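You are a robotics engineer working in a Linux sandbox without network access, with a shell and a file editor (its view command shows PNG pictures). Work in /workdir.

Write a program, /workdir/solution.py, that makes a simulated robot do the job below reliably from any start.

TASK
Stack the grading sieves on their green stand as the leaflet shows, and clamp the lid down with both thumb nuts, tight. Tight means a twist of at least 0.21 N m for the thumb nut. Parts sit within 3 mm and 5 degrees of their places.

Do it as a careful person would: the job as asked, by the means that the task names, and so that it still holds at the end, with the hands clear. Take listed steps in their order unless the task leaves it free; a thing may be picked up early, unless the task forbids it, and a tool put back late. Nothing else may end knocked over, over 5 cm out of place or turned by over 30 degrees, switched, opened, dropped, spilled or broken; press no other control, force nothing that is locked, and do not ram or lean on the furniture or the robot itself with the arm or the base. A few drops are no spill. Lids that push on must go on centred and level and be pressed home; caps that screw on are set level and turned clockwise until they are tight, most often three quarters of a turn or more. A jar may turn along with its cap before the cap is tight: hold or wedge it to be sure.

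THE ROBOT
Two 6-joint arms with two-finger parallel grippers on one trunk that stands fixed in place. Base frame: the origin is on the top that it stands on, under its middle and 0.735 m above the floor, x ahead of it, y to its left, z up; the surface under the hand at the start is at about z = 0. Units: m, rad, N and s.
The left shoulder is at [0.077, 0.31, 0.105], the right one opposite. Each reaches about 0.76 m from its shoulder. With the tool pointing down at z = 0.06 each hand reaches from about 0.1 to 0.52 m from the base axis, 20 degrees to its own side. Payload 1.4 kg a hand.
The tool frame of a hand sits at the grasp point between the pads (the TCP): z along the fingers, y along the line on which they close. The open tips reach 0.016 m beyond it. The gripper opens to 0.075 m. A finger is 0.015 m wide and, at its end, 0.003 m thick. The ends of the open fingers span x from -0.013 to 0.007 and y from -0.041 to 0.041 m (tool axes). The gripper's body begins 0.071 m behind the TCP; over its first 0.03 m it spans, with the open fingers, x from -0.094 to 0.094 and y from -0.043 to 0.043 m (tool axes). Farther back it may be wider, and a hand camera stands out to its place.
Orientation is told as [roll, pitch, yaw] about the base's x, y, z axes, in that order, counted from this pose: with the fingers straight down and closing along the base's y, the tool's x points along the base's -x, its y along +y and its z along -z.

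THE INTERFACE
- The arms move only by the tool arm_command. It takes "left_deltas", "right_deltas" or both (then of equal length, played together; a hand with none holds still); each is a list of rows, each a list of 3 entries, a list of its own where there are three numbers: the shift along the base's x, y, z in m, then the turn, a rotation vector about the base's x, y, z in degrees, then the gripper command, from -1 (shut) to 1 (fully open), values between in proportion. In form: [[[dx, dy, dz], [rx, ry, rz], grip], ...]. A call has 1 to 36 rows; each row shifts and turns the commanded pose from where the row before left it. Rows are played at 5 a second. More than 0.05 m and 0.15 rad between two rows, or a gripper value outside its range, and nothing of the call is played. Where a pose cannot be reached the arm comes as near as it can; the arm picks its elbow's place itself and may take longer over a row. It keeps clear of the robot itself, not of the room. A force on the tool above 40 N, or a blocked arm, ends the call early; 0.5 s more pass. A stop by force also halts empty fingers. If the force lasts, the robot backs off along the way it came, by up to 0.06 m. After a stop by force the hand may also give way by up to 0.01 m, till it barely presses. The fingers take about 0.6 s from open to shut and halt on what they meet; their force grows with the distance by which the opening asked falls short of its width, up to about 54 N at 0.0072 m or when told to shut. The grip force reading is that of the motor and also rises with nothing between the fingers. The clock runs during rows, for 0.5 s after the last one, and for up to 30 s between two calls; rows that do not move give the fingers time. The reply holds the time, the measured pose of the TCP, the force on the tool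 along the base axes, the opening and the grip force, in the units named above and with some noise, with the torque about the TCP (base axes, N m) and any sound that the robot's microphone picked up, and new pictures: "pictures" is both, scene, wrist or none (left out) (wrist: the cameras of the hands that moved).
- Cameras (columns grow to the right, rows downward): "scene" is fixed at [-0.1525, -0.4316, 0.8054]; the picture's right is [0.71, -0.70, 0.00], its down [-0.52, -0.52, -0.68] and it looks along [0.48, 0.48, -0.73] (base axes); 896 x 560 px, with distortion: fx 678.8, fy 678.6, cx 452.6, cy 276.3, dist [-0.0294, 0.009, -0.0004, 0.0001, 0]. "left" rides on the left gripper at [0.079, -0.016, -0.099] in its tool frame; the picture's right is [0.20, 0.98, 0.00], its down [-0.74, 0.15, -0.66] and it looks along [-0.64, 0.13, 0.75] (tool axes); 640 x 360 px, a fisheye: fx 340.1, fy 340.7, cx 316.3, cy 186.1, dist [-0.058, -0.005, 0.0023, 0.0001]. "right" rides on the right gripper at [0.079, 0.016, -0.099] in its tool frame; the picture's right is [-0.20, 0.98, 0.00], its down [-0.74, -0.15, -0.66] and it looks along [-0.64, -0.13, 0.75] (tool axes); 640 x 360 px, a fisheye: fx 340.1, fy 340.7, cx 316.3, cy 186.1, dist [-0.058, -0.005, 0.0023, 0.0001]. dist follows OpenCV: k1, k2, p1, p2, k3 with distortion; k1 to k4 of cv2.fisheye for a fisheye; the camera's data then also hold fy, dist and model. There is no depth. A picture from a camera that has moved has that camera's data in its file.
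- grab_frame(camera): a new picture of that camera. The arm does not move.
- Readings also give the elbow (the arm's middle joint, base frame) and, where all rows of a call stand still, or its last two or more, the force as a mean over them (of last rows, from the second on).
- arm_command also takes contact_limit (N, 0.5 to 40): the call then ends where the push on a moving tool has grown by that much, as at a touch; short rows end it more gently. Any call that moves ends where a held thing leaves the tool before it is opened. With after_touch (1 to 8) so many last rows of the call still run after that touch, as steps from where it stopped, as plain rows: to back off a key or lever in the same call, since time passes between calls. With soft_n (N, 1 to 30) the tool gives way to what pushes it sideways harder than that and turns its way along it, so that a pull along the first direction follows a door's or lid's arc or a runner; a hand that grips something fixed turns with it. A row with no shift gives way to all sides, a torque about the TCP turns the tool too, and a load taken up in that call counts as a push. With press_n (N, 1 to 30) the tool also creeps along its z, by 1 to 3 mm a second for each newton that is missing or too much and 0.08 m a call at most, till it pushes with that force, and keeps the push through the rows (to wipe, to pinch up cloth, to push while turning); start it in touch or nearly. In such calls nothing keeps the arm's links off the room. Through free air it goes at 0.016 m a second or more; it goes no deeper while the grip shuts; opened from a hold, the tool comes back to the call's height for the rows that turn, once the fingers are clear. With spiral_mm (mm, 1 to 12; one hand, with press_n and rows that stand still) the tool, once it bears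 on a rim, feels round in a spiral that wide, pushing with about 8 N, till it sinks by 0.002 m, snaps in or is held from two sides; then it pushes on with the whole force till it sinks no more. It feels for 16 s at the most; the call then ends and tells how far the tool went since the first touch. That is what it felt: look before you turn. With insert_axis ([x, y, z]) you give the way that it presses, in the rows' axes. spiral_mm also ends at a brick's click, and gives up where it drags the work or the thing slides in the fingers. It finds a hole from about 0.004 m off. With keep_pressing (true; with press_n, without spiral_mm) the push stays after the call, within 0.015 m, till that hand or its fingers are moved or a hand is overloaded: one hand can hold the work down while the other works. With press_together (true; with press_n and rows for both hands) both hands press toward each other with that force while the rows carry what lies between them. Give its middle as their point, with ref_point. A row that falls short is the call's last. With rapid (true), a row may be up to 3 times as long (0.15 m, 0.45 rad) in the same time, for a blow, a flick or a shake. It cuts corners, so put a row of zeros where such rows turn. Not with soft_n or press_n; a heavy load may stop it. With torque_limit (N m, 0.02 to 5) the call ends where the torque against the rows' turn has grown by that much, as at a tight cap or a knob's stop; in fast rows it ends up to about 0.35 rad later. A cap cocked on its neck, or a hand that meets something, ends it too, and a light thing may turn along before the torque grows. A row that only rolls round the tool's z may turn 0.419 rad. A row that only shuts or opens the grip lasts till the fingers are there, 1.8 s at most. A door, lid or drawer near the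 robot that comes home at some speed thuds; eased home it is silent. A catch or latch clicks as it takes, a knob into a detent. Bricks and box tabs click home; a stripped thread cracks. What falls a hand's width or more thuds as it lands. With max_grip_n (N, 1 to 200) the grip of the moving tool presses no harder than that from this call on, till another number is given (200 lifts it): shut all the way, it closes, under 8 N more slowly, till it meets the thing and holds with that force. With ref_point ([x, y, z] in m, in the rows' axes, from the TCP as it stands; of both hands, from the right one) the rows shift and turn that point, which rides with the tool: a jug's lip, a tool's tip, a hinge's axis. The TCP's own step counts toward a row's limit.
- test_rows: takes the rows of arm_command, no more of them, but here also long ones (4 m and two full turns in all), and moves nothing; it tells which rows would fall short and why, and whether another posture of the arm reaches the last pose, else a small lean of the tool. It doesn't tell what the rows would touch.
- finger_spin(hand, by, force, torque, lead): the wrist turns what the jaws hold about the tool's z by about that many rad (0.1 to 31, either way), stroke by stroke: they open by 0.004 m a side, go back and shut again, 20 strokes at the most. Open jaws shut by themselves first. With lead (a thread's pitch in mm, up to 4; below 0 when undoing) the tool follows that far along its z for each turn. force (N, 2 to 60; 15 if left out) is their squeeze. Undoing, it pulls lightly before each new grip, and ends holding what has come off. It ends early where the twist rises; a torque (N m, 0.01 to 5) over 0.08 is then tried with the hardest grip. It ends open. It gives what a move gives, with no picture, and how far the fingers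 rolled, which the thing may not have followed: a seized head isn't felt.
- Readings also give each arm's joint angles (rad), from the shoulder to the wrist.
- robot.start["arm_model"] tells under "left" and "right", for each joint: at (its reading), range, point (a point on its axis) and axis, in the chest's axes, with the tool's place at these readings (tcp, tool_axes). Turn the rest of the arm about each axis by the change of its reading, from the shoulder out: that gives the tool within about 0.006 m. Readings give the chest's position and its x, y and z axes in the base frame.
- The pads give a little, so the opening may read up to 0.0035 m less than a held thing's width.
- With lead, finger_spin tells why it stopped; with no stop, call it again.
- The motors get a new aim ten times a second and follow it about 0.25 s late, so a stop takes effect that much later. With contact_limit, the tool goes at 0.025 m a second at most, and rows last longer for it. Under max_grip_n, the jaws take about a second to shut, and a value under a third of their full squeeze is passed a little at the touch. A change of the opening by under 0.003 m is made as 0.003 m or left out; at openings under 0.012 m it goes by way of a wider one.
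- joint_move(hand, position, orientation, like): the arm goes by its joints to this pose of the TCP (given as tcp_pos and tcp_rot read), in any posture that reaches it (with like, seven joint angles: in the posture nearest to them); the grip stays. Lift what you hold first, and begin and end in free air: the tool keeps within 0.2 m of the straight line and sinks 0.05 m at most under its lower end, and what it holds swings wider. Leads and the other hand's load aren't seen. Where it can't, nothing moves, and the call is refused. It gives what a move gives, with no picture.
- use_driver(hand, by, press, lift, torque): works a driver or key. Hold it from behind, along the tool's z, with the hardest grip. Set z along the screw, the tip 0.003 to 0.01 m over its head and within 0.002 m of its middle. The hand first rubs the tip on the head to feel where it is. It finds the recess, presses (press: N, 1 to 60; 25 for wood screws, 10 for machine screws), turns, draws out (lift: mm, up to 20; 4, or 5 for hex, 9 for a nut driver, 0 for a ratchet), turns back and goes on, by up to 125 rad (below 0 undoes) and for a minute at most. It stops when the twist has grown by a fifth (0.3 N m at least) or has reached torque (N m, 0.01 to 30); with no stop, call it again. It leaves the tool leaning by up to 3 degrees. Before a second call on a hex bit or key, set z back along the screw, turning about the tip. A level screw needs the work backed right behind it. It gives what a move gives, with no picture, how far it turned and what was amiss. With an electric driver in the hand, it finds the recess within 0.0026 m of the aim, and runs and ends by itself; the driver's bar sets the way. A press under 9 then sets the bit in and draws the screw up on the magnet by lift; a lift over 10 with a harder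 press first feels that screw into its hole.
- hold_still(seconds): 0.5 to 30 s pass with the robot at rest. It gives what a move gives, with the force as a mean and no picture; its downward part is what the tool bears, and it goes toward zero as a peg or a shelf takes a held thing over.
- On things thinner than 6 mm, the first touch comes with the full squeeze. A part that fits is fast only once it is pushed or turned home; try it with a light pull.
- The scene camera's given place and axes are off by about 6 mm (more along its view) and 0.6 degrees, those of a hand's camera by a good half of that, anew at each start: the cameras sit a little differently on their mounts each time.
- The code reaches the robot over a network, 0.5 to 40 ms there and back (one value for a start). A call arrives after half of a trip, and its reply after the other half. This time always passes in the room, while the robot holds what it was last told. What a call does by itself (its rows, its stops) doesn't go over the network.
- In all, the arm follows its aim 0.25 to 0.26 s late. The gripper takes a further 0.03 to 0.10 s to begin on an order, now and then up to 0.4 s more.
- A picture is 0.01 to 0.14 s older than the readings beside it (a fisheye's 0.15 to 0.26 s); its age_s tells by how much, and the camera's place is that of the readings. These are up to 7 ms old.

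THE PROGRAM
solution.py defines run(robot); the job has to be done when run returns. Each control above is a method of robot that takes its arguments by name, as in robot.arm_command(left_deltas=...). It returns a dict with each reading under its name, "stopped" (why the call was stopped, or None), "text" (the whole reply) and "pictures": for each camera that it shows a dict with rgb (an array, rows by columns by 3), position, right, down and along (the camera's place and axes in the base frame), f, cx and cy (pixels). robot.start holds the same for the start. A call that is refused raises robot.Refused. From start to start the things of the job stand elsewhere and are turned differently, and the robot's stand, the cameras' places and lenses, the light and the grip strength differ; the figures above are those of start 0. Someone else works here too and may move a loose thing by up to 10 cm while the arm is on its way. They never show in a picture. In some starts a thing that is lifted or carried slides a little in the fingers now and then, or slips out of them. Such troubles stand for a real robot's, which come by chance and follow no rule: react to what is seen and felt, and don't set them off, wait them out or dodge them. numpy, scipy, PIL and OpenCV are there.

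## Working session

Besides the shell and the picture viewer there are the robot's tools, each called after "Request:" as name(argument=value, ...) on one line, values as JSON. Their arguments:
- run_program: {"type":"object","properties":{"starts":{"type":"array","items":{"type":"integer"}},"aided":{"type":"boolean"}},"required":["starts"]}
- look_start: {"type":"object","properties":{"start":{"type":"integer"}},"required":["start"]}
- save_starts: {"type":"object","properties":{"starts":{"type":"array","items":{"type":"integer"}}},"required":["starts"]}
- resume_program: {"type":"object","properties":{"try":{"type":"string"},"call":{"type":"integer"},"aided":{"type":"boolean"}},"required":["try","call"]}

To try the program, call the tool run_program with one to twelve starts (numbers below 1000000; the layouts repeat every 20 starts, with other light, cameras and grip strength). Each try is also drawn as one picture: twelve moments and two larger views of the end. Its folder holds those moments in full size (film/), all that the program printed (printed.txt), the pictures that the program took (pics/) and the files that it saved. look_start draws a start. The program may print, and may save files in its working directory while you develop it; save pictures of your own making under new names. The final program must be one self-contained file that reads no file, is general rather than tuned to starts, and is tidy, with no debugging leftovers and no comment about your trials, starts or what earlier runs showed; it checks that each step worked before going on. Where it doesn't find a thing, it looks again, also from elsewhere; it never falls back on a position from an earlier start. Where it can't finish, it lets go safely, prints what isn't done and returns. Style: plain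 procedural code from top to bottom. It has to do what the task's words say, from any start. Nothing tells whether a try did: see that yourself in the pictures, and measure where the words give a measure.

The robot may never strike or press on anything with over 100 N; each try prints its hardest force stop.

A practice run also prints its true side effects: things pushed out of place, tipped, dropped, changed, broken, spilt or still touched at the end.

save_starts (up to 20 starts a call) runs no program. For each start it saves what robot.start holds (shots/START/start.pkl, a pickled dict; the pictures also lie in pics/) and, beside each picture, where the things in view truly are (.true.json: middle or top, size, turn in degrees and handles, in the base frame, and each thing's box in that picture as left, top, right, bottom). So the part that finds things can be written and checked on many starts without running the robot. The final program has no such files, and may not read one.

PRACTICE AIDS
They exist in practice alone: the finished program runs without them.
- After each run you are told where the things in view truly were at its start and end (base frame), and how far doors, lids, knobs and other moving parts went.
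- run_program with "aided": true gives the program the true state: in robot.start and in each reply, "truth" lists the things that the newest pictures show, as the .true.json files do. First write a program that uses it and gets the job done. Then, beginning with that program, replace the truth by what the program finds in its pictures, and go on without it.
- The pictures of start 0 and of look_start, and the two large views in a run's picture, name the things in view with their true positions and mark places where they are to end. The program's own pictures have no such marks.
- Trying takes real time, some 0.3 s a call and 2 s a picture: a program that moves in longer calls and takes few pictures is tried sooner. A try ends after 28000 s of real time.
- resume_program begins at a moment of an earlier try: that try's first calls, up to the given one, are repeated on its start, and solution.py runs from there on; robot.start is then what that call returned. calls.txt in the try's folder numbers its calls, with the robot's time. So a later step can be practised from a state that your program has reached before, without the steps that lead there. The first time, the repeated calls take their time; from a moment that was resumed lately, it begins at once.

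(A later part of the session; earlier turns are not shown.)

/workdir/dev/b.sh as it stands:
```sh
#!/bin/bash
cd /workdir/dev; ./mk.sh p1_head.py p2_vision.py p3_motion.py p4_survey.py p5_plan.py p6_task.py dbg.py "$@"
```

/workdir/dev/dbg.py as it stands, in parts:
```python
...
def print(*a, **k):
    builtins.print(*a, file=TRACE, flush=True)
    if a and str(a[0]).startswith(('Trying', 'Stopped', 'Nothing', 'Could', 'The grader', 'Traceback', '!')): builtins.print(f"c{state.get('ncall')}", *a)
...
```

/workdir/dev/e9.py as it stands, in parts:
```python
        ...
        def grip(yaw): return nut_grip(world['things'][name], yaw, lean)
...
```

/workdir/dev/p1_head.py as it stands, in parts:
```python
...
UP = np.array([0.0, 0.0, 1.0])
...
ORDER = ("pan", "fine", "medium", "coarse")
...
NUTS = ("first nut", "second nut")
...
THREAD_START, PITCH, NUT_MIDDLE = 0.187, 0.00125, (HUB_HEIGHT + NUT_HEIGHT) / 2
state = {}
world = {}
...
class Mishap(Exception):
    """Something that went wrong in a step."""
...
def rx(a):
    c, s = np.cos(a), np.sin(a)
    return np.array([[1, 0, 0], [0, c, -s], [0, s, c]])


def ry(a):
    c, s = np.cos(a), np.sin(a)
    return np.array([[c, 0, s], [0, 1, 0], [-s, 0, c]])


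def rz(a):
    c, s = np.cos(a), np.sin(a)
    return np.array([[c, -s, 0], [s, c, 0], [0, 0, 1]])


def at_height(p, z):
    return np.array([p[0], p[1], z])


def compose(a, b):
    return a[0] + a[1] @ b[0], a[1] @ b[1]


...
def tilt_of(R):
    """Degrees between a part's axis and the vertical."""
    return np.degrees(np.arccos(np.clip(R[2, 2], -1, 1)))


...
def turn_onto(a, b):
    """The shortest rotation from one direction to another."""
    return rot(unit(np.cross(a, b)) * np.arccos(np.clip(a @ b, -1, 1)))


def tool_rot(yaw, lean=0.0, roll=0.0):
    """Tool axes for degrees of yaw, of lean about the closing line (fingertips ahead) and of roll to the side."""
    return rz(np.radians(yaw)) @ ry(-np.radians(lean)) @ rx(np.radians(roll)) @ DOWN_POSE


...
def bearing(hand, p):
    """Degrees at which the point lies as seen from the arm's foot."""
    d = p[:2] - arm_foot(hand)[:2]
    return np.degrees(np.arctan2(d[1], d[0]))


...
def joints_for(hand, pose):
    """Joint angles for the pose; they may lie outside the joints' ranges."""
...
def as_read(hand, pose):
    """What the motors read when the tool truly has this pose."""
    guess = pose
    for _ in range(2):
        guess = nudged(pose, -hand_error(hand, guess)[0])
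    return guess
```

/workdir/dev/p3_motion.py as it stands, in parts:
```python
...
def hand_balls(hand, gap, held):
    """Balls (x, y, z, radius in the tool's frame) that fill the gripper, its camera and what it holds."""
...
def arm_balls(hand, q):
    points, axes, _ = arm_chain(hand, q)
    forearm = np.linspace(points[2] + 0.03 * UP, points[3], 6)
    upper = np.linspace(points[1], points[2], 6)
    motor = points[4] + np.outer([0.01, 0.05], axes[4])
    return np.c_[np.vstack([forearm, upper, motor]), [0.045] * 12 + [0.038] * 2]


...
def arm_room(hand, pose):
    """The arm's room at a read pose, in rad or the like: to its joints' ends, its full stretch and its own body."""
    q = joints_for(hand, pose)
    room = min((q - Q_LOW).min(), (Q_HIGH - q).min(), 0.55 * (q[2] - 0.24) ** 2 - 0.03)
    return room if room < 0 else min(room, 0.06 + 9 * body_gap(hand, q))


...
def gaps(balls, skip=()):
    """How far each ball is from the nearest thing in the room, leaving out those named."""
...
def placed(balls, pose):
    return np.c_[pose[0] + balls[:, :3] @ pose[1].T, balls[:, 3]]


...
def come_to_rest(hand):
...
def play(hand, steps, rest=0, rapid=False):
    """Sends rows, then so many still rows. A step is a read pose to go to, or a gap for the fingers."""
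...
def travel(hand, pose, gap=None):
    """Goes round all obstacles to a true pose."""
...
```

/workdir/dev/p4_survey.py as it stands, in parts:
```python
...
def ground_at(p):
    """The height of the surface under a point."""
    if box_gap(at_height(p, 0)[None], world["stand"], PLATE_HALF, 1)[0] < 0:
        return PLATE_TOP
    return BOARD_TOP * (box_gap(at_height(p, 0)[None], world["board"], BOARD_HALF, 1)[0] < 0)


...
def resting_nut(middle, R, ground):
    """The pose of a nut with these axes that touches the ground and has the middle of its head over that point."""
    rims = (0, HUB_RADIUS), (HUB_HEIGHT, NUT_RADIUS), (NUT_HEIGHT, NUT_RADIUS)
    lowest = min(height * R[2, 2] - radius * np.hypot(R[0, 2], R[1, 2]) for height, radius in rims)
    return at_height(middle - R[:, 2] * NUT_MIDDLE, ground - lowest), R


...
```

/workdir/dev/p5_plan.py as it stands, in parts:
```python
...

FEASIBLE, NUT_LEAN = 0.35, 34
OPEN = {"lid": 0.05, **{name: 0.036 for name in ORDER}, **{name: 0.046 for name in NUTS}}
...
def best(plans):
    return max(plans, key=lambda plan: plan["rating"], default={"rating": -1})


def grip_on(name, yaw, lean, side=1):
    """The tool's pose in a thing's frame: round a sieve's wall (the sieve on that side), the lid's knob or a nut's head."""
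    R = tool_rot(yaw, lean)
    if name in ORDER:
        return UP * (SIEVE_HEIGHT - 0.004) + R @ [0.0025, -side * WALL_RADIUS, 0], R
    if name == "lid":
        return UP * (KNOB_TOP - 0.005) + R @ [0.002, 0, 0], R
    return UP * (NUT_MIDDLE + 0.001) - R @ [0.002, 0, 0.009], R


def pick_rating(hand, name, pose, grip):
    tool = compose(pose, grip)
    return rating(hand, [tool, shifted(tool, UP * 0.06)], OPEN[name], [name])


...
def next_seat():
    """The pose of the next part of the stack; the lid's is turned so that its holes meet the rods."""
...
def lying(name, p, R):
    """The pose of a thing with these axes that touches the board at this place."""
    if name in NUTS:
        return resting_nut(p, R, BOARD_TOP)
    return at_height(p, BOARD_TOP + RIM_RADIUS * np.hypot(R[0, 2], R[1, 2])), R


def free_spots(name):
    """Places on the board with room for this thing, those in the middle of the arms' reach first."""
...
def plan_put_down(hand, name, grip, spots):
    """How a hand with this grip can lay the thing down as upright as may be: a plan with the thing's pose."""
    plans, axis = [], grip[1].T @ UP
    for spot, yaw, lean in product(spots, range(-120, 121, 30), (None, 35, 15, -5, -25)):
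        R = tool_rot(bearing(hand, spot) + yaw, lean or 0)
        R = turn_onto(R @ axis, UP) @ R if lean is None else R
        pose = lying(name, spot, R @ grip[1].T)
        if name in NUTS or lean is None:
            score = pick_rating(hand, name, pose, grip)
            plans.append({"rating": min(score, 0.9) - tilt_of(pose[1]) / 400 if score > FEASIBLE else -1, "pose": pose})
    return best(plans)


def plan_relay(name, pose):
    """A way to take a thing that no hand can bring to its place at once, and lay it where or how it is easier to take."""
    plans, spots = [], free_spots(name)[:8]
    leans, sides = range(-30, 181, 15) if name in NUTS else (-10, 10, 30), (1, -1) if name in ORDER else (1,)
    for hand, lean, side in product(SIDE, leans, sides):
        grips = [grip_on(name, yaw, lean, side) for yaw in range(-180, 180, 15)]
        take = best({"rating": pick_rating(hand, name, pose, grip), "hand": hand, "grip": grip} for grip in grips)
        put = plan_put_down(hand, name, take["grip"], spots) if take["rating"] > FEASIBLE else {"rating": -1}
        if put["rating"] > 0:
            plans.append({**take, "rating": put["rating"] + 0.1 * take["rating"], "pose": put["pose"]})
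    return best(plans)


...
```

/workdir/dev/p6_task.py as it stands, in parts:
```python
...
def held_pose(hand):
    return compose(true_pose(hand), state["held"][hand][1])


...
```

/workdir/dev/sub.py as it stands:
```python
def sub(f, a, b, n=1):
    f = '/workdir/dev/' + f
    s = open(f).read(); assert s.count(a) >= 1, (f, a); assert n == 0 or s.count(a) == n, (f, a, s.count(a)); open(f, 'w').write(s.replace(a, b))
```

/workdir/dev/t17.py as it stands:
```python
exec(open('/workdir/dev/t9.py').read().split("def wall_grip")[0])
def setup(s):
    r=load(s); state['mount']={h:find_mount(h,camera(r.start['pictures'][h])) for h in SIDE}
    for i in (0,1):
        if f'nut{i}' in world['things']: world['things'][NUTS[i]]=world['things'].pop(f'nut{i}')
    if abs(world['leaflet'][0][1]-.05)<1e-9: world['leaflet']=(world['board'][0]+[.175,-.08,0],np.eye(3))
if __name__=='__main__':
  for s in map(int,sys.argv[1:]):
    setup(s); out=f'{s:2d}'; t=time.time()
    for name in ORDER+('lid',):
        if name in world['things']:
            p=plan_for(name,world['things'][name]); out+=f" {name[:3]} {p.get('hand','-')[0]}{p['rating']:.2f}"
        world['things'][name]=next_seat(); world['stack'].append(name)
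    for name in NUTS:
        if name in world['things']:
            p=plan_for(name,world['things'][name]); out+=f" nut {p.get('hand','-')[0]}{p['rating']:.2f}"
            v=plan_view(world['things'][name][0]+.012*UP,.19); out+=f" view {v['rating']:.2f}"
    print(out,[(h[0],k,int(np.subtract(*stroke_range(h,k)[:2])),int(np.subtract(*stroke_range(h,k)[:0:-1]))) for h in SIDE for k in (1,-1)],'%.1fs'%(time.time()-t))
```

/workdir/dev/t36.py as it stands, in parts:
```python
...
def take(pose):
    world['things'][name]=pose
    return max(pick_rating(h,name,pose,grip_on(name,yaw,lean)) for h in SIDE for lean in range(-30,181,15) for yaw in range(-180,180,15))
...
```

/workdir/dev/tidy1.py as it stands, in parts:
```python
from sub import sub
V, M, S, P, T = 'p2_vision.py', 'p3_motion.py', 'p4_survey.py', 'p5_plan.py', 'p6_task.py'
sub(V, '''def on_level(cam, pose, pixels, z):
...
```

```bash
cd /workdir/dev && python3 - <<'E'
from sub import sub
sub('p5_plan.py','return UP * (NUT_MIDDLE + 0.001) - R @ [0.002, 0, 0.009], R','return UP * (NUT_MIDDLE - 0.0013 - 0.0028 * R[2, 2]) - R @ [0.002, 0, 0.009], R')
sub('p5_plan.py','''    """How a hand with this grip can lay the thing down as upright as may be: a plan with the thing's pose."""
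    plans, axis = [], grip[1].T @ UP
    for spot, yaw, lean in product(spots, range(-120, 121, 30), (None, 35, 15, -5, -25)):
        R = tool_rot(bearing(hand, spot) + yaw, lean or 0)
        R = turn_onto(R @ axis, UP) @ R if lean is None else R
        pose = lying(name, spot, R @ grip[1].T)
        if name in NUTS or lean is None:
            score = pick_rating(hand, name, pose, grip)
            plans.append({"rating": min(score, 0.9) - tilt_of(pose[1]) / 400 if score > FEASIBLE else -1, "pose": pose})
    return best(plans)
''','''    """How a hand with this grip can lay the thing down as upright as may be: a plan with the thing's pose.

    A nut that leans by more than TOPPLE degrees falls on its head; such a plan is rated below zero.
    """
    plans, axis = [], grip[1].T @ UP
    for spot, yaw, lean in product(spots, range(-120, 121, 30), (None, 41, 35, -25, -35) if name in NUTS else (None,)):
        R = tool_rot(bearing(hand, spot) + yaw, lean or 0)
        R = turn_onto(R @ axis, UP) @ R if lean is None else R
        pose = lying(name, spot, R @ grip[1].T)
        score, tilt = pick_rating(hand, name, pose, grip), tilt_of(pose[1])
        if score > FEASIBLE:
            plans.append({"rating": min(score, 0.9) - tilt / 400 - (tilt > TOPPLE), "pose": pose})
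    return best(plans)
''')
sub('p5_plan.py','FEASIBLE, NUT_LEAN = 0.35, 34','FEASIBLE, NUT_LEAN, TOPPLE = 0.35, 34, 108')
sub('p5_plan.py','''    plans, spots = [], free_spots(name)[:8]
    leans, sides = range(-30, 181, 15) if name in NUTS else (-10, 10, 30), (1, -1) if name in ORDER else (1,)
''','''    plans, spots, least = [], free_spots(name)[:8], FEASIBLE - 0.03 * min(state["mishaps"], 6)
    leans, sides = range(-170, 181, 10) if name in NUTS else (-10, 10, 30), (1, -1) if name in ORDER else (1,)
''')
sub('p5_plan.py','if take["rating"] > FEASIBLE else {"rating": -1}','if take["rating"] > least else {"rating": -1}')
sub('p5_plan.py','put["rating"] + 0.1 * take["rating"]','put["rating"] + 0.5 * min(take["rating"], 0.7)')
E
cat > t37.py <<'E'
exec(open('/workdir/dev/t17.py').read().split("if __name__")[0])
setup(int(sys.argv[1]))
for name in ORDER+('lid',): world['things'][name]=next_seat(); world['stack'].append(name)
for n in NUTS: world['things'].pop(n,None)
name=NUTS[0]; rng=np.random.default_rng(1)
for x,y in ((.3,.35),(.45,.3),(.25,.05),(.55,.3)):
    p=np.array([x,y,0.])
    for R in [rx(np.pi)]+[rz(a)@ry(t) for t in (.88,np.pi/2) for a in np.arange(4)*np.pi/2+.2]:
        pose=world['things'][name]=resting_nut(p,R,ground_at(p)); t=time.time(); pl=plan_relay(name,pose)
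        s=f"{x},{y} tilt {tilt_of(R):3.0f} az {np.degrees(np.arctan2(R[1,2],R[0,2])):4.0f}: "
        if pl['rating']>0:
            T=compose(pose,pl['grip']); U=compose(pl['pose'],pl['grip'])
            lean=lambda R: np.degrees(np.arcsin(-R[2,0]))
            s+=f"{pl['hand'][0]} take {pick_rating(pl['hand'],name,pose,pl['grip']):.2f} lean {lean(T[1]):3.0f} -> put {pick_rating(pl['hand'],name,pl['pose'],pl['grip']):.2f} lean {lean(U[1]):3.0f} tilt {tilt_of(pl['pose'][1]):3.0f}"
        else: s+='NONE'
        print(s,'%.0fs'%(time.time()-t))
E
python3 t37.py 7
```

```text
0.3,0.35 tilt 180 az  -90: l take 0.38 lean  40 -> put 0.95 lean -35 tilt 105 2s
0.3,0.35 tilt  50 az   11: l take 0.98 lean -10 -> put 0.93 lean  40 tilt   0 2s
0.3,0.35 tilt  50 az  101: l take 1.09 lean  20 -> put 1.11 lean -30 tilt   0 4s
0.3,0.35 tilt  50 az -169: l take 1.10 lean  20 -> put 1.11 lean -30 tilt   0 2s
0.3,0.35 tilt  50 az  -79: l take 1.09 lean  20 -> put 1.11 lean -30 tilt   0 3s
0.3,0.35 tilt  90 az   11: l take 1.03 lean -10 -> put 1.05 lean  41 tilt  39 1s
0.3,0.35 tilt  90 az  101: l take 1.09 lean -30 -> put 1.09 lean  41 tilt  19 3s
0.3,0.35 tilt  90 az -169: l take 0.84 lean  40 -> put 0.88 lean -35 tilt  15 2s
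0.3,0.35 tilt  90 az  -79: l take 1.07 lean  30 -> put 0.90 lean -35 tilt  25 4s
0.45,0.3 tilt 180 az  -90: l take 0.38 lean  40 -> put 0.95 lean -35 tilt 105 2s
0.45,0.3 tilt  50 az   11: l take 1.09 lean  10 -> put 1.09 lean  41 tilt  19 1s
0.45,0.3 tilt  50 az  101: l take 1.09 lean  20 -> put 1.11 lean -30 tilt   0 4s
0.45,0.3 tilt  50 az -169: l take 1.12 lean  20 -> put 1.11 lean -30 tilt   0 2s
0.45,0.3 tilt  50 az  -79: l take 0.73 lean -19 -> put 0.93 lean  30 tilt   0 3s
0.45,0.3 tilt  90 az   11: l take 0.71 lean  -0 -> put 1.01 lean  41 tilt  49 1s
0.45,0.3 tilt  90 az  101: l take 1.09 lean -30 -> put 1.09 lean  41 tilt  19 3s
0.45,0.3 tilt  90 az -169: l take 1.11 lean  40 -> put 0.88 lean -35 tilt  15 1s
0.45,0.3 tilt  90 az  -79: l take 0.86 lean -10 -> put 1.05 lean  41 tilt  39 3s
0.25,0.05 tilt 180 az  -90: l take 0.38 lean  40 -> put 0.95 lean -35 tilt 105 2s
0.25,0.05 tilt  50 az   11: l take 0.68 lean  10 -> put 1.09 lean  41 tilt  19 2s
0.25,0.05 tilt  50 az  101: l take 1.12 lean  20 -> put 1.11 lean -30 tilt   0 2s
0.25,0.05 tilt  50 az -169: l take 1.10 lean  20 -> put 1.11 lean -30 tilt   0 3s
0.25,0.05 tilt  50 az  -79: l take 1.09 lean  -0 -> put 1.03 lean  41 tilt   9 2s
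0.25,0.05 tilt  90 az   11: l take 0.79 lean  10 -> put 1.09 lean  41 tilt  59 2s
0.25,0.05 tilt  90 az  101: l take 1.11 lean  40 -> put 0.88 lean -35 tilt  15 2s
0.25,0.05 tilt  90 az -169: l take 1.11 lean  40 -> put 0.88 lean -35 tilt  15 2s
0.25,0.05 tilt  90 az  -79: l take 1.08 lean  -0 -> put 1.01 lean  41 tilt  49 2s
0.55,0.3 tilt 180 az  -90: l take 0.38 lean  40 -> put 0.95 lean -35 tilt 105 1s
0.55,0.3 tilt  50 az   11: l take 1.08 lean  20 -> put 1.10 lean  41 tilt  29 1s
0.55,0.3 tilt  50 az  101: l take 0.74 lean -19 -> put 0.93 lean  30 tilt   0 2s
0.55,0.3 tilt  50 az -169: l take 1.09 lean  20 -> put 1.11 lean -30 tilt   0 1s
0.55,0.3 tilt  50 az  -79: l take 0.59 lean -10 -> put 0.90 lean -35 tilt  25 1s
0.55,0.3 tilt  90 az   11: l take 1.08 lean  20 -> put 1.10 lean  41 tilt  69 1s
0.55,0.3 tilt  90 az  101: l take 0.60 lean -30 -> put 1.09 lean  41 tilt  19 1s
0.55,0.3 tilt  90 az -169: l take 0.86 lean  40 -> put 0.88 lean -35 tilt  15 1s
0.55,0.3 tilt  90 az  -79: l take 0.57 lean -30 -> put 0.93 lean -35 tilt  85 1s
```

```bash
cd /workdir/dev && cat > xdrop.py <<'E'
_pick = pick
DROPS = [0]
def pick(name, plan):
    _pick(name, plan)
    if name not in NUTS or 'rod' not in plan or DROPS[0] >= 4: return
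    hand = plan['hand']; rng = np.random.default_rng(int(state['t'] * 100)); held = state['held'][hand]
    for i in range(3000):
        spot = free_spots(name)[rng.integers(25)]
        big = DROPS[0] % 2 == 0
        R = tool_rot(bearing(hand, spot) + rng.uniform(-120, 120), rng.uniform(-110, -70) if big else rng.uniform(-40, 45), rng.uniform(-20, 20))
        pose = at_height(spot, rng.uniform(0.06, 0.14)), R
        own = placed(hand_balls(hand, 0.05, held), pose)
        if arm_room(hand, as_read(hand, pose)) > 0.1 and gaps(np.vstack([own, arm_balls(hand, joints_for(hand, pose))])).min() > 0.02: break
    travel(hand, pose); come_to_rest(hand)
    at = held_pose(hand); play(hand, [0.05], rest=8); DROPS[0] += 1; state['mishaps'] = 0
    builtins.print('drop from', np.round(at[0], 2), 'tilt %.0f' % tilt_of(at[1]))
    raise Mishap('dropped')
_plan_relay = plan_relay
def plan_relay(name, pose):
    p = _plan_relay(name, pose)
    builtins.print(f"  {name[:3]} at {np.round(pose[0][:2], 2)} tilt {tilt_of(pose[1]):.0f} ->", '%.0f' % tilt_of(p['pose'][1]) if p['rating'] > 0 else 'none')
    return p
_print = print
def print(*a, **k):
    if 'dropped' not in str(a[0]): _print(*a, **k)
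def run_down(k, room): raise SystemError('end of test')
E
./b.sh xdrop.py
```

```text
(no output)
```

Request:
run_program(starts=[407,402,403,410,415,418], aided=true)

```text
start 407: the program ran to its end; ended at 877 s after 648 calls; force stops 0; side effects: none; picture: runs/031_start407/film.png
truly, at the start (base frame, m): catch pan middle [0.305, -0.083, 0.03], turned 88.0 degrees; fine sieve middle [0.382, 0.432, 0.03], turned 178.0 degrees; medium sieve middle [0.262, -0.253, 0.03], turned 156.0 degrees; coarse sieve middle [0.317, 0.292, 0.03], turned -65.0 degrees; clamp lid middle [0.441, -0.109, 0.03], turned -78.0 degrees; thumb nut middle [0.294, 0.121, 0.018], turned -29.0 degrees; thumb nut middle [0.509, 0.239, 0.013], turned 118.0 degrees; sieve stand middle [0.391, 0.096, 0.101], turned -90.0 degrees; sieve work board middle [0.351, 0.096, 0.005], turned -90.0 degrees; sieve leaflet middle [0.621, -0.008, 0.133], turned -89.0 degrees
truly, at the end (base frame, m): catch pan middle [0.392, 0.096, 0.048], turned 159.0 degrees; fine sieve middle [0.392, 0.096, 0.082], turned 116.0 degrees; medium sieve middle [0.392, 0.096, 0.116], turned -123.0 degrees; coarse sieve middle [0.391, 0.097, 0.15], turned -114.0 degrees; clamp lid middle [0.391, 0.097, 0.183], turned -91.0 degrees; thumb nut middle [0.391, 0.026, 0.196], turned -115.0 degrees; thumb nut middle [0.509, 0.239, 0.013], turned 121.0 degrees; sieve stand middle [0.391, 0.096, 0.101], turned -90.0 degrees; sieve work board middle [0.351, 0.096, 0.005], turned -90.0 degrees; sieve leaflet middle [0.621, -0.008, 0.133], turned -89.0 degrees
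c226 Trying again: the left arm did not get there (stopped in row 18 (left hand): the held thing left the tool; the commanded pose is now the measured one).
drop from [0.4  0.21 0.12] tilt 116
  fir at [0.38 0.23] tilt 177 -> 105
  fir at [0.26 0.25] tilt 89 -> 19
drop from [0.36 0.32 0.1 ] tilt 27
  fir at [0.36 0.37] tilt 176 -> 105
c340 Trying again: the left arm did not get there (stopped in row 8 (left hand): the held thing left the tool; the commanded pose is now the measured one).
  fir at [0.34 0.32] tilt 177 -> 105
c346 Trying again: the first nut is not where it was.
  fir at [0.34 0.32] tilt 176 -> 105
  fir at [0.27 0.22] tilt 90 -> 29
drop from [0.29 0.16 0.1 ] tilt 104
  fir at [0.31 0.17] tilt 45 -> 39
drop from [0.3  0.36 0.11] tilt 12
  fir at [0.21 0.41] tilt 52 -> 0
c532 Traceback (most recent call last):
  File "solution.py", line 1933, in run
    try: _run(robot)
         ~~~~^^^^^^^
  File "solution.py", line 1838, in run
    keep_trying(clamp)
    ~~~~~~~~~~~^^^^^^^
  File "solution.py", line 1807, in keep_trying
    return step(*arguments)
  File "solution.py", line 1776, in clamp
    run_down(next(k for k, other in world["rods"].items() if other == name), room)
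    ~~~~~~~~^^^^^^^^^^^^^^^^^^^^^^^^^^^^^^^^^^^^^^^^^^^^^^^^^^^^^^^^^^^^^^^^^^^^^^
  File "solution.py", line 1962, in run_down
    def run_down(k, room): raise SystemError('end of test')
                           ^^^^^^^^^^^^^^^^^^^^^^^^^^^^^^^^
SystemError: end of test

c532 ! calls 532 looks 108 real 1014 s

start 402: the program ran to its end; ended at 759 s after 551 calls; force stops 0; side effects: none; picture: runs/031_start402/film.png
truly, at the start (base frame, m): catch pan middle [0.231, -0.124, 0.03], turned -90.0 degrees; fine sieve middle [0.348, 0.376, 0.03], turned -95.0 degrees; medium sieve middle [0.24, -0.263, 0.03], turned 142.0 degrees; coarse sieve middle [0.231, 0.216, 0.03], turned -90.0 degrees; clamp lid middle [0.391, -0.159, 0.03], turned -78.0 degrees; thumb nut middle [0.23, 0.132, 0.018], turned -145.0 degrees; thumb nut middle [0.491, 0.232, 0.009], turned -175.0 degrees; sieve leaflet middle [0.571, -0.107, 0.133], turned -89.0 degrees; sieve stand middle [0.341, 0.046, 0.101], turned -90.0 degrees; sieve work board middle [0.301, 0.046, 0.005], turned -90.0 degrees
truly, at the end (base frame, m): catch pan middle [0.343, 0.045, 0.048], turned -52.0 degrees; fine sieve middle [0.343, 0.045, 0.082], turned -158.0 degrees; clamp lid middle [0.344, 0.043, 0.192], turned -92.0 degrees; thumb nut middle [0.341, -0.025, 0.196], turned -54.0 degrees; sieve stand middle [0.342, 0.045, 0.101], turned -90.0 degrees; sieve work board middle [0.301, 0.045, 0.005], turned -90.0 degrees; sieve leaflet middle [0.571, -0.107, 0.133], turned -89.0 degrees
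c216 Trying again: the right arm has no free way to [0.272 0.234 0.104].
c248 Trying again: the left arm did not get there (out of reach).
drop from [0.27 0.17 0.12] tilt 109
drop from [0.32 0.33 0.08] tilt 61
drop from [0.33 0.17 0.14] tilt 104
c347 Trying again: the hand met something on its way to the first nut.
  fir at [0.33 0.15] tilt 46 -> 0
c366 Trying again: the hand met something on its way to the first nut.
  fir at [0.34 0.15] tilt 49 -> 0
drop from [0.33 0.33 0.04] tilt 45
c455 Traceback (most recent call last):
  File "solution.py", line 1933, in run
    try: _run(robot)
         ~~~~^^^^^^^
  File "solution.py", line 1838, in run
    keep_trying(clamp)
    ~~~~~~~~~~~^^^^^^^
  File "solution.py", line 1807, in keep_trying
    return step(*arguments)
  File "solution.py", line 1776, in clamp
    run_down(next(k for k, other in world["rods"].items() if other == name), room)
    ~~~~~~~~^^^^^^^^^^^^^^^^^^^^^^^^^^^^^^^^^^^^^^^^^^^^^^^^^^^^^^^^^^^^^^^^^^^^^^
  File "solution.py", line 1962, in run_down
    def run_down(k, room): raise SystemError('end of test')
                           ^^^^^^^^^^^^^^^^^^^^^^^^^^^^^^^^
SystemError: end of test

c455 ! calls 455 looks 89 real 873 s

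start 403: the program ran to its end; ended at 563 s after 439 calls; force stops 0; side effects: none; picture: runs/031_start403/film.png
truly, at the start (base frame, m): catch pan middle [0.231, 0.026, 0.03], turned -90.0 degrees; fine sieve middle [0.381, 0.522, 0.03], turned 115.0 degrees; medium sieve middle [0.241, -0.105, 0.03], turned 95.0 degrees; coarse sieve middle [0.231, 0.366, 0.03], turned -90.0 degrees; clamp lid middle [0.36, -0.058, 0.03], turned 89.0 degrees; thumb nut middle [0.239, 0.485, 0.018], turned -177.0 degrees; thumb nut middle [0.425, 0.365, 0.018], turned 148.0 degrees; sieve work board middle [0.301, 0.196, 0.005], turned -90.0 degrees; sieve stand middle [0.341, 0.196, 0.101], turned -90.0 degrees
truly, at the end (base frame, m): catch pan middle [0.342, 0.196, 0.048], turned -62.0 degrees; fine sieve middle [0.342, 0.195, 0.082], turned -26.0 degrees; medium sieve middle [0.342, 0.195, 0.116], turned 157.0 degrees; coarse sieve middle [0.341, 0.196, 0.15], turned -174.0 degrees; clamp lid middle [0.341, 0.196, 0.183], turned 90.0 degrees; thumb nut middle [0.341, 0.126, 0.196], turned 63.0 degrees; thumb nut middle [0.425, 0.365, 0.018], turned 148.0 degrees; sieve stand middle [0.341, 0.196, 0.101], turned -90.0 degrees; sieve work board middle [0.301, 0.196, 0.005], turned -90.0 degrees; sieve leaflet middle [0.57, 0.128, 0.133], turned -88.0 degrees
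drop from [0.32 0.35 0.13] tilt 106
drop from [0.22 0.36 0.06] tilt 24
  fir at [0.19 0.33] tilt 180 -> none
c224 Trying again: no hand can take the first nut as it lies.
  fir at [0.19 0.33] tilt 180 -> none
c226 Trying again: no hand can take the first nut as it lies.
  fir at [0.19 0.33] tilt 174 -> 99
  fir at [0.24 0.3 ] tilt 90 -> 69
drop from [0.3  0.39 0.13] tilt 109
drop from [0.27 0.32 0.08] tilt 33
c357 Traceback (most recent call last):
  File "solution.py", line 1933, in run
    try: _run(robot)
         ~~~~^^^^^^^
  File "solution.py", line 1838, in run
    keep_trying(clamp)
    ~~~~~~~~~~~^^^^^^^
  File "solution.py", line 1807, in keep_trying
    return step(*arguments)
  File "solution.py", line 1776, in clamp
    run_down(next(k for k, other in world["rods"].items() if other == name), room)
    ~~~~~~~~^^^^^^^^^^^^^^^^^^^^^^^^^^^^^^^^^^^^^^^^^^^^^^^^^^^^^^^^^^^^^^^^^^^^^^
  File "solution.py", line 1962, in run_down
    def run_down(k, room): raise SystemError('end of test')
                           ^^^^^^^^^^^^^^^^^^^^^^^^^^^^^^^^
SystemError: end of test

c357 ! calls 357 looks 76 real 656 s

start 410: the program ran to its end; ended at 387 s after 309 calls; force stops 0; side effects: none; picture: runs/031_start410/film.png
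truly, at the start (base frame, m): catch pan middle [0.281, -0.074, 0.03], turned -90.0 degrees; fine sieve middle [0.413, 0.415, 0.03], turned -88.0 degrees; medium sieve middle [0.286, -0.203, 0.03], turned -74.0 degrees; coarse sieve middle [0.281, 0.266, 0.03], turned -90.0 degrees; clamp lid middle [0.441, -0.109, 0.03], turned -78.0 degrees; thumb nut middle [0.405, 0.308, 0.018], turned 83.0 degrees; thumb nut middle [0.41, 0.217, 0.018], turned -13.0 degrees; sieve stand middle [0.391, 0.096, 0.101], turned -90.0 degrees; sieve work board middle [0.351, 0.096, 0.005], turned -90.0 degrees; sieve leaflet middle [0.617, -0.04, 0.133], turned -90.0 degrees
truly, at the end (base frame, m): catch pan middle [0.392, 0.096, 0.048], turned -19.0 degrees; fine sieve middle [0.393, 0.096, 0.082], turned -149.0 degrees; medium sieve middle [0.392, 0.097, 0.116], turned -46.0 degrees; coarse sieve middle [0.391, 0.097, 0.15], turned -152.0 degrees; clamp lid middle [0.391, 0.097, 0.183], turned -90.0 degrees; thumb nut middle [0.426, 0.238, 0.022], turned 136.0 degrees; thumb nut middle [0.41, 0.216, 0.018], turned -13.0 degrees
drop from [0.43 0.26 0.12] tilt 108
c214 Trying again: the first nut is not where it was.
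c217 Trying again: the first nut is not where it was.
c219 Trying again: the first nut is not where it was.
c221 Trying again: the first nut is not where it was.
c223 Trying again: the first nut is not where it was.
c225 Trying again: the first nut is not where it was.
c228 Trying again: the first nut is not where it was.
c230 Trying again: the first nut is not where it was.
c232 Trying again: the first nut is not where it was.
c234 Trying again: the first nut is not where it was.
c236 Trying again: the first nut is not where it was.
c239 Stopped because the first nut is not where it was. Not done: clamp the lid with both nuts.
c239 ! calls 239 looks 57 real 506 s

start 415: the program ran to its end; ended at 873 s after 643 calls; force stops 0; side effects: none; picture: runs/031_start415/film.png
truly, at the start (base frame, m): catch pan middle [0.231, -0.024, 0.03], turned -90.0 degrees; fine sieve middle [0.396, 0.502, 0.03], turned 169.0 degrees; medium sieve middle [0.236, -0.2, 0.03], turned 171.0 degrees; coarse sieve middle [0.233, 0.332, 0.03], turned 120.0 degrees; clamp lid middle [0.391, -0.059, 0.03], turned -78.0 degrees; thumb nut middle [0.247, 0.438, 0.018], turned 172.0 degrees; thumb nut middle [0.376, 0.301, 0.018], turned -90.0 degrees; sieve leaflet middle [0.574, 0.021, 0.133], turned -91.0 degrees; sieve work board middle [0.301, 0.146, 0.005], turned -90.0 degrees; sieve stand middle [0.341, 0.146, 0.101], turned -90.0 degrees
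truly, at the end (base frame, m): catch pan middle [0.34, 0.146, 0.048], turned -68.0 degrees; fine sieve middle [0.341, 0.145, 0.082], turned 96.0 degrees; medium sieve middle [0.34, 0.146, 0.116], turned -142.0 degrees; coarse sieve middle [0.341, 0.146, 0.15], turned 38.0 degrees; clamp lid middle [0.34, 0.146, 0.183], turned -90.0 degrees; thumb nut middle [0.341, 0.076, 0.196], turned 83.0 degrees; sieve stand middle [0.341, 0.146, 0.101], turned -90.0 degrees; sieve work board middle [0.301, 0.146, 0.005], turned -90.0 degrees; sieve leaflet middle [0.574, 0.021, 0.133], turned -91.0 degrees
drop from [0.36 0.35 0.13] tilt 104
drop from [0.37 0.28 0.08] tilt 29
c255 Trying again: the left arm did not get there (stopped in row 13 (left hand): the held thing left the tool; the commanded pose is now the measured one).
  fir at [0.29 0.26] tilt 175 -> none
c258 Trying again: no hand can take the first nut as it lies.
  fir at [0.28 0.26] tilt 177 -> 105
c274 Trying again: the left arm did not get there (stopped in row 17 (left hand): the held thing left the tool; the commanded pose is now the measured one).
  fir at [0.55 0.39] tilt 44 -> 29
drop from [0.27 0.35 0.12] tilt 100
  fir at [0.32 0.31] tilt 177 -> 105
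c345 Trying again: the first nut is not where it was.
  fir at [0.33 0.31] tilt 175 -> 105
  fir at [0.24 0.24] tilt 89 -> 29
c417 Trying again: the first nut has slipped.
c436 Trying again: the left arm did not get there (stopped in row 4 (left hand): the held thing left the tool; the commanded pose is now the measured one).
drop from [0.28 0.32 0.04] tilt 14
  fir at [0.24 0.31] tilt 177 -> none
c454 Trying again: no hand can take the first nut as it lies.
  fir at [0.24 0.31] tilt 176 -> none
c462 Trying again: no hand can take the first nut as it lies.
  fir at [0.24 0.31] tilt 179 -> 105
c522 Traceback (most recent call last):
  File "solution.py", line 1933, in run
    try: _run(robot)
         ~~~~^^^^^^^
  File "solution.py", line 1838, in run
    keep_trying(clamp)
    ~~~~~~~~~~~^^^^^^^
  File "solution.py", line 1807, in keep_trying
    return step(*arguments)
  File "solution.py", line 1776, in clamp
    run_down(next(k for k, other in world["rods"].items() if other == name), room)
    ~~~~~~~~^^^^^^^^^^^^^^^^^^^^^^^^^^^^^^^^^^^^^^^^^^^^^^^^^^^^^^^^^^^^^^^^^^^^^^
  File "solution.py", line 1962, in run_down
    def run_down(k, room): raise SystemError('end of test')
                           ^^^^^^^^^^^^^^^^^^^^^^^^^^^^^^^^
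SystemError: end of test

c522 ! calls 522 looks 108 real 992 s

start 418: the program ran to its end; ended at 931 s after 681 calls; force stops 0; side effects: none; picture: runs/031_start418/film.png
truly, at the start (base frame, m): catch pan middle [0.231, -0.124, 0.03], turned -90.0 degrees; fine sieve middle [0.256, 0.404, 0.03], turned -165.0 degrees; medium sieve middle [0.219, -0.269, 0.03], turned -165.0 degrees; coarse sieve middle [0.231, 0.216, 0.03], turned -90.0 degrees; clamp lid middle [0.391, -0.159, 0.03], turned -78.0 degrees; thumb nut middle [0.406, 0.378, 0.018], turned 24.0 degrees; thumb nut middle [0.461, 0.218, 0.01], turned 117.0 degrees; sieve stand middle [0.341, 0.046, 0.101], turned -90.0 degrees; sieve leaflet middle [0.566, -0.074, 0.133], turned -90.0 degrees; sieve work board middle [0.301, 0.046, 0.005], turned -90.0 degrees
truly, at the end (base frame, m): catch pan middle [0.342, 0.046, 0.048], turned -28.0 degrees; fine sieve middle [0.342, 0.046, 0.082], turned 10.0 degrees; medium sieve middle [0.342, 0.046, 0.116], turned -42.0 degrees; coarse sieve middle [0.341, 0.046, 0.15], turned -162.0 degrees; clamp lid middle [0.34, 0.045, 0.183], turned -90.0 degrees; thumb nut middle [0.341, -0.024, 0.196], turned -180.0 degrees; sieve stand middle [0.341, 0.046, 0.101], turned -90.0 degrees; sieve work board middle [0.301, 0.046, 0.005], turned -90.0 degrees; sieve leaflet middle [0.566, -0.074, 0.133], turned -90.0 degrees
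drop from [0.37 0.23 0.15] tilt 113
drop from [0.21 0.21 0.08] tilt 35
c291 Trying again: the left arm did not get there (stopped in row 5 (left hand): the held thing left the tool; the commanded pose is now the measured one).
c312 Trying again: the left arm did not get there (out of reach).
c313 Trying again: the left arm did not get there (out of reach).
c314 Trying again: the left arm did not get there (out of reach).
c315 Trying again: the left arm did not get there (out of reach).
c316 Trying again: the left arm did not get there (out of reach).
drop from [0.34 0.19 0.13] tilt 109
  fir at [0.35 0.14] tilt 172 -> none
c357 Trying again: no hand can take the first nut as it lies.
  fir at [0.35 0.14] tilt 175 -> 105
  fir at [0.26 0.25] tilt 90 -> 29
drop from [0.33 0.21 0.11] tilt 19
  fir at [0.34 0.14] tilt 173 -> 105
c435 Trying again: the first nut is not where it was.
  fir at [0.34 0.14] tilt 173 -> 105
  fir at [0.28 0.27] tilt 89 -> 25
c562 Traceback (most recent call last):
  File "solution.py", line 1933, in run
    try: _run(robot)
         ~~~~^^^^^^^
  File "solution.py", line 1838, in run
    keep_trying(clamp)
    ~~~~~~~~~~~^^^^^^^
  File "solution.py", line 1807, in keep_trying
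    return step(*arguments)
  File "solution.py", line 1776, in clamp
    run_down(next(k for k, other in world["rods"].items() if other == name), room)
    ~~~~~~~~^^^^^^^^^^^^^^^^^^^^^^^^^^^^^^^^^^^^^^^^^^^^^^^^^^^^^^^^^^^^^^^^^^^^^^
  File "solution.py", line 1962, in run_down
    def run_down(k, room): raise SystemError('end of test')
                           ^^^^^^^^^^^^^^^^^^^^^^^^^^^^^^^^
SystemError: end of test

c562 ! calls 562 looks 110 real 1034 s
```

```bash
cd /workdir && grep -v "   nut \|   sieve \|   lid lid\|>> find\|>> look_at\|>> study" runs/031_start402/trace.txt | sed -n '/>> stack.*coarse/,/dropped\|c26[0-9]/p' | sed 's/ sd \[[^]]*\]//' | cut -c1-215 | head -60
```

```text
>> stack c121 t176.3 coarse
   plan coarse {rating: 1.15, hand: left, grip: [ 14.7 -46.8  36.8]<yaw 20 tilt 150>, axes: <yaw -60 tilt 150>}
>> pick c121 t176.3 coarse
   look24 c124 l ok d [ 1.3 -0.3  0.5] [ 0.4 -0.7 -0.1] board:78/0.96 plate:45/0.82 seat:20/0.95 rods:44/0.95 pan:36/0.69 fine:60/0.83 medium:104/0.83 coarse:103/0.89 | coarse [232.7 225.    8.7] tilt 0.3
   look25 c127 l ok d [ 0.1 -0.8 -0.2] [ 0.1  0.1 -0.1] board:70/0.91 plate:63/0.65 seat:20/1.00 rods:24/0.71 pan:34/0.71 fine:45/0.87 medium:59/0.78 coarse:140/0.96 | coarse [232.5 224.3   8.8] tilt 0.2
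   look26 c133 l ok d [-0.2  0.1 -0.2] [-0.1  0.   0. ] board:51/0.92 plate:48/0.83 seat:20/1.00 rods:40/1.00 pan:36/0.78 fine:55/0.87 medium:100/0.83 coarse:115/0.93 | coarse [231.2 226.4  67. ] tilt 1.8
   look27 c135 l ok d [-1.1 -0.9 -0.6] [-0. -0.  0.] board:65/1.00 plate:48/0.90 seat:20/0.90 rods:40/0.95 tips:40/0.90 pan:30/0.83 fine:34/0.76 medium:42/0.76 coarse:115/0.96 | coarse [237.1  59.4 159.1] tilt 1.6
   look28 c137 l ok d [ 0.3 -0.6  1.5] [-0.   0.  -0.2] board:72/0.96 plate:10/0.80 rods:21/0.81 tips:24/0.88 pan:1/1.00 fine:5/0.00 medium:81/0.72 coarse:115/0.97 | coarse [341.4  56.8 161.4] tilt 1.3
>> insert c137 t209.2 left
   look29 c141 l ok d [ 0.6  0.3 -0.2] [0.  0.  0.1] board:72/0.97 plate:13/0.85 rods:22/0.91 tips:24/0.92 pan:2/1.00 fine:6/0.17 medium:87/0.89 coarse:115/0.92 | coarse [344.   55.1 147.9] tilt 0.1
   offset [0. 0.] 0.00
     lower c150 p [300.3  33.3 164.5] lag [-2.5  2.1  1.9] [0.6 0.7 0. ] F [0.4, -0.8, 2.9] T [0.19, 0.14, -0.01] open 0.003 56.0
        h/miss/sag 16.2/0.5/5.7 14.3/0.4/4.6 10.6/0.3/5.4 7.2/0.7/5.7 4.0/0.4/5.8 0.8/0.8/6.0 -0.4/0.4/4.2 -0.3/0.5/1.2 -0.1/0.1/-1.9
   look30 c151 l ok d [0.1 0.2 0.7] [-0.  0. -0.] board:73/0.99 plate:23/0.83 rods:25/0.92 tips:24/1.00 pan:4/0.00 fine:15/0.73 medium:90/0.68 coarse:115/0.92 | coarse [344.2  54.9 129.7] tilt 0.8
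   look31 c154 l ok d [ 0.2 -0.4  0.1] [-0.  -0.1  0.1] board:67/0.96 plate:6/0.67 rods:20/0.95 tips:48/0.94 fine:4/0.00 medium:44/0.45 coarse:139/0.89 | coarse [344.1  55.5 128.6] tilt 0.4
>> stack c154 t226.4 lid
   plan lid {rating: 0.97, hand: right, grip: [-0.5  1.5 34.2]<yaw -70 tilt 142>, axes: <yaw 20 tilt 142>}
>> pick c154 t226.4 lid
   look32 c158 r ok d [ 1.3 -1.7  1.4] [ 0.5 -0.3 -0.1] board:46/0.96 plate:36/0.92 seat:18/0.83 rods:42/0.95 tips:30/0.87 pan:34/0.76 fine:49/0.90 medium:41/0.95 coarse:64/0.53 lid:183/0.97 | lid [ 395.1 -149.4    
   look33 c161 r ok d [-0.4 -0.5 -0.9] [0.1 0.1 0.1] board:42/0.88 plate:46/0.89 seat:18/0.78 rods:40/0.97 tips:21/1.00 pan:29/0.76 fine:40/0.85 medium:39/0.95 coarse:61/0.67 lid:210/0.93 | lid [ 395.4 -149.4    9.1
   look34 c174 r ok d [-1.1  0.8 -0.1] [0.  0.  0.3] board:37/0.92 plate:68/0.99 seat:20/0.80 rods:40/1.00 tips:27/1.00 pan:36/0.78 fine:53/0.89 medium:43/0.91 coarse:69/0.58 lid:188/0.79 | lid [ 385.9 -153.6   57.4
   look35 c177 r ok d [-0.4 -0.2 -1.4] [-0.4 -0.   0.2] board:83/0.98 plate:23/0.83 rods:59/0.93 tips:15/0.67 pan:7/0.71 fine:31/0.48 medium:57/0.79 coarse:20/0.60 lid:186/0.95 | lid [270.3  51.8 189.6] tilt 2.6
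   look36 c179 r ok d [-1.1  0.7 -0.4] [-0.   0.1  0.2] board:65/0.91 rods:35/0.91 tips:46/0.78 medium:7/0.43 coarse:89/0.85 lid:189/0.94 | lid [336.5  50.6 187.3] tilt 2.4
>> insert c179 t268.5 right
   look37 c184 r ok d [ 0.5 -0.4  0. ] [-0.1  0.  -0. ] board:45/1.00 rods:25/0.96 tips:48/0.83 medium:3/0.00 coarse:50/0.72 lid:189/0.94 | lid [343.8  54.8 195.1] tilt 0.3
   offset [0. 0.] 0.00
     lower c196 p [341.5  54.5 198.7] lag [-2.8 -1.7 -5.7] [-0.8  1.3  0.2] F [-3.4, -4.1, -4.6] T [0.03, 0.04, 0.04] open 0.0248 55.7
        h/miss/sag 28.6/0.5/11.6 25.1/0.7/12.1 22.2/0.2/11.9 19.0/0.4/12.0 15.7/0.5/12.3 12.8/0.5/12.2 10.0/1.0/12.0 6.9/0.3/12.1 5.0/1.0/10.9 2.5/0.8/10.4 1.3/0.4/8.6 1.2/0.3/5.7
   look38 c197 r ok d [0.9 0.1 0.2] [ 0.1 -0.2 -0.1] board:61/0.95 rods:44/0.86 tips:33/0.85 medium:9/0.67 coarse:76/0.68 lid:187/0.91 | lid [344.   55.3 164.7] tilt 0.9
   look39 c200 r ok d [-0.   0.1  0.3] [ 0.1 -0.   0. ] board:28/0.96 rods:18/0.94 tips:29/0.55 medium:1/0.00 coarse:16/0.69 lid:192/0.89 | lid [343.8  54.1 163. ] tilt 1.2
>> start_nut c200 t289.2 first nut
   look40 c203 l ok d [0.2 0.9 0. ] [-0.2 -0.2  0.3] board:93/0.99 plate:59/0.69 seat:20/0.85 rods:32/0.91 pan:36/0.92 fine:60/0.92 medium:16/1.00
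   plan first nut {rating: 0.96, hand: right, grip: [-2.6 -2.2 21.8]<yaw 40 tilt 146>, axes: <yaw 85 tilt 146>, rod: -1, last: -4.91}
>> pick c203 t302.6 first nut
   look41 c207 r ok d [ 0.4 -0.6 -3.2] [-0.3 -0.1  0.3] board:85/0.89 plate:89/0.84 seat:20/0.95 rods:56/0.96 tips:8/0.88 pan:36/0.81 fine:60/0.82 medium:50/0.96 coarse:27/0.74 lid:2/1.00 first nut:89/0.99 | first n
   look42 c210 r ok d [-1.2  0.6 -0.3] [-0.  -0.1  0.2] board:77/0.96 plate:69/0.74 seat:20/0.95 rods:36/0.97 pan:36/0.83 fine:48/1.00 medium:21/0.90 first nut:91/0.91 | first nut [232.2 140.4   8.4] tilt 1.0
   look43 c216 r ok d [ 0.8 -0.5 -0.7] [ 0.1  0.  -0.1] board:85/0.87 plate:92/0.90 seat:20/0.90 rods:56/0.96 tips:1/1.00 pan:36/0.89 fine:60/0.82 medium:54/0.96 coarse:20/0.70 first nut:66/0.80 | first nut [231.2 1
Trying again: the right arm has no free way to [0.272 0.234 0.104].
>> recover c216 t331.4
>> put_down c216 t331.4 right
   look44 c219 r ok d [-0.8 -1.  -1.1] [-0.2 -0.   0.2] board:68/0.99 plate:28/0.79 rods:32/0.41 first nut:66/0.94 | first nut [269.5 231.9  66.3] tilt 6.3
     lower c227 p [271.7 234.6  30.5] lag [-0.2  1.6  6.2] [ 0.8 -0.1 -0.1] F [0.6, 1.4, 2.4] T [-0.09, 0.04, -0.02] open 0.0288 56.2
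        h/miss/sag 11.5/0.8/0.5 8.7/0.3/0.3 5.1/0.2/0.9 3.6/0.1/-0.6 0.3/0.2/-0.3 0.2/2.1/-3.2 0.2/3.7/-6.2
>> start_nut c229 t363.0 first nut
   look45 c233 l ok d [0.5 0.  0.1] [-0.1 -0.   0.1] board:52/0.94 plate:70/0.60 seat:20/0.95 rods:16/0.94 pan:36/1.00 fine:46/0.96 medium:27/1.00 coarse:38/0.92 lid:43/0.98
   plan first nut {rating: 0.94, hand: left, grip: [-2.9 -1.7 21.8]<yaw 30 tilt 146>, axes: <yaw -13 tilt 146>, rod: -1, last: -97.99}
>> pick c233 t379.4 first nut
   look46 c235 l ok d [-0.4  0.4  0.1] [-0.   0.   0.1] board:75/0.99 plate:28/0.89 seat:5/1.00 rods:36/0.94 tips:4/1.00 pan:13/0.62 fine:16/0.88 lid:10/1.00 first nut:87/1.00 | first nut [274.4 238.    9. ] tilt 2.
   look47 c237 l ok d [-0.1  0.2 -0. ] [-0.  -0.   0.1] board:72/0.92 plate:36/0.06 seat:6/1.00 rods:27/1.00 pan:13/0.54 first nut:94/0.96 | first nut [274.1 237.8   9.3] tilt 2.1
   look48 c247 l ok d [-0.1 -0.8  0. ] [ 0.   0.  -0.1] board:74/0.99 plate:29/0.55 seat:6/0.83 rods:36/0.94 tips:3/1.00 pan:14/0.57 fine:15/0.87 lid:10/1.00 first nut:67/0.97 | first nut [271.4 240.1  65.8] tilt 1.
   SOUND 248 left hand out of reach, approached as far as the arm can: row 15 (row 15: the arm would meet the robot's body; short by 0.003 m and 0.087 rad)
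Trying again: the left arm did not get there (out of reach).
>> recover c248 t401.9
>> put_down c249 t403.3 left
   look49 c251 l ok d [ 0.1 -1.2  0.2] [-0.   0.  -0.1] board:76/0.99 plate:21/0.95 seat:1/0.00 rods:21/0.86 first nut:67/0.97 | first nut [269.6 236.9  68.6] tilt 1.7
     lower c261 p [270.6 232.2  31.1] lag [-1.   1.9  9.3] [ 0.5  0.9 -0.8] F [-2.9, 0.7, 8.1] T [-0.11, 0.07, -0.04] open 0.0288 55.5
```

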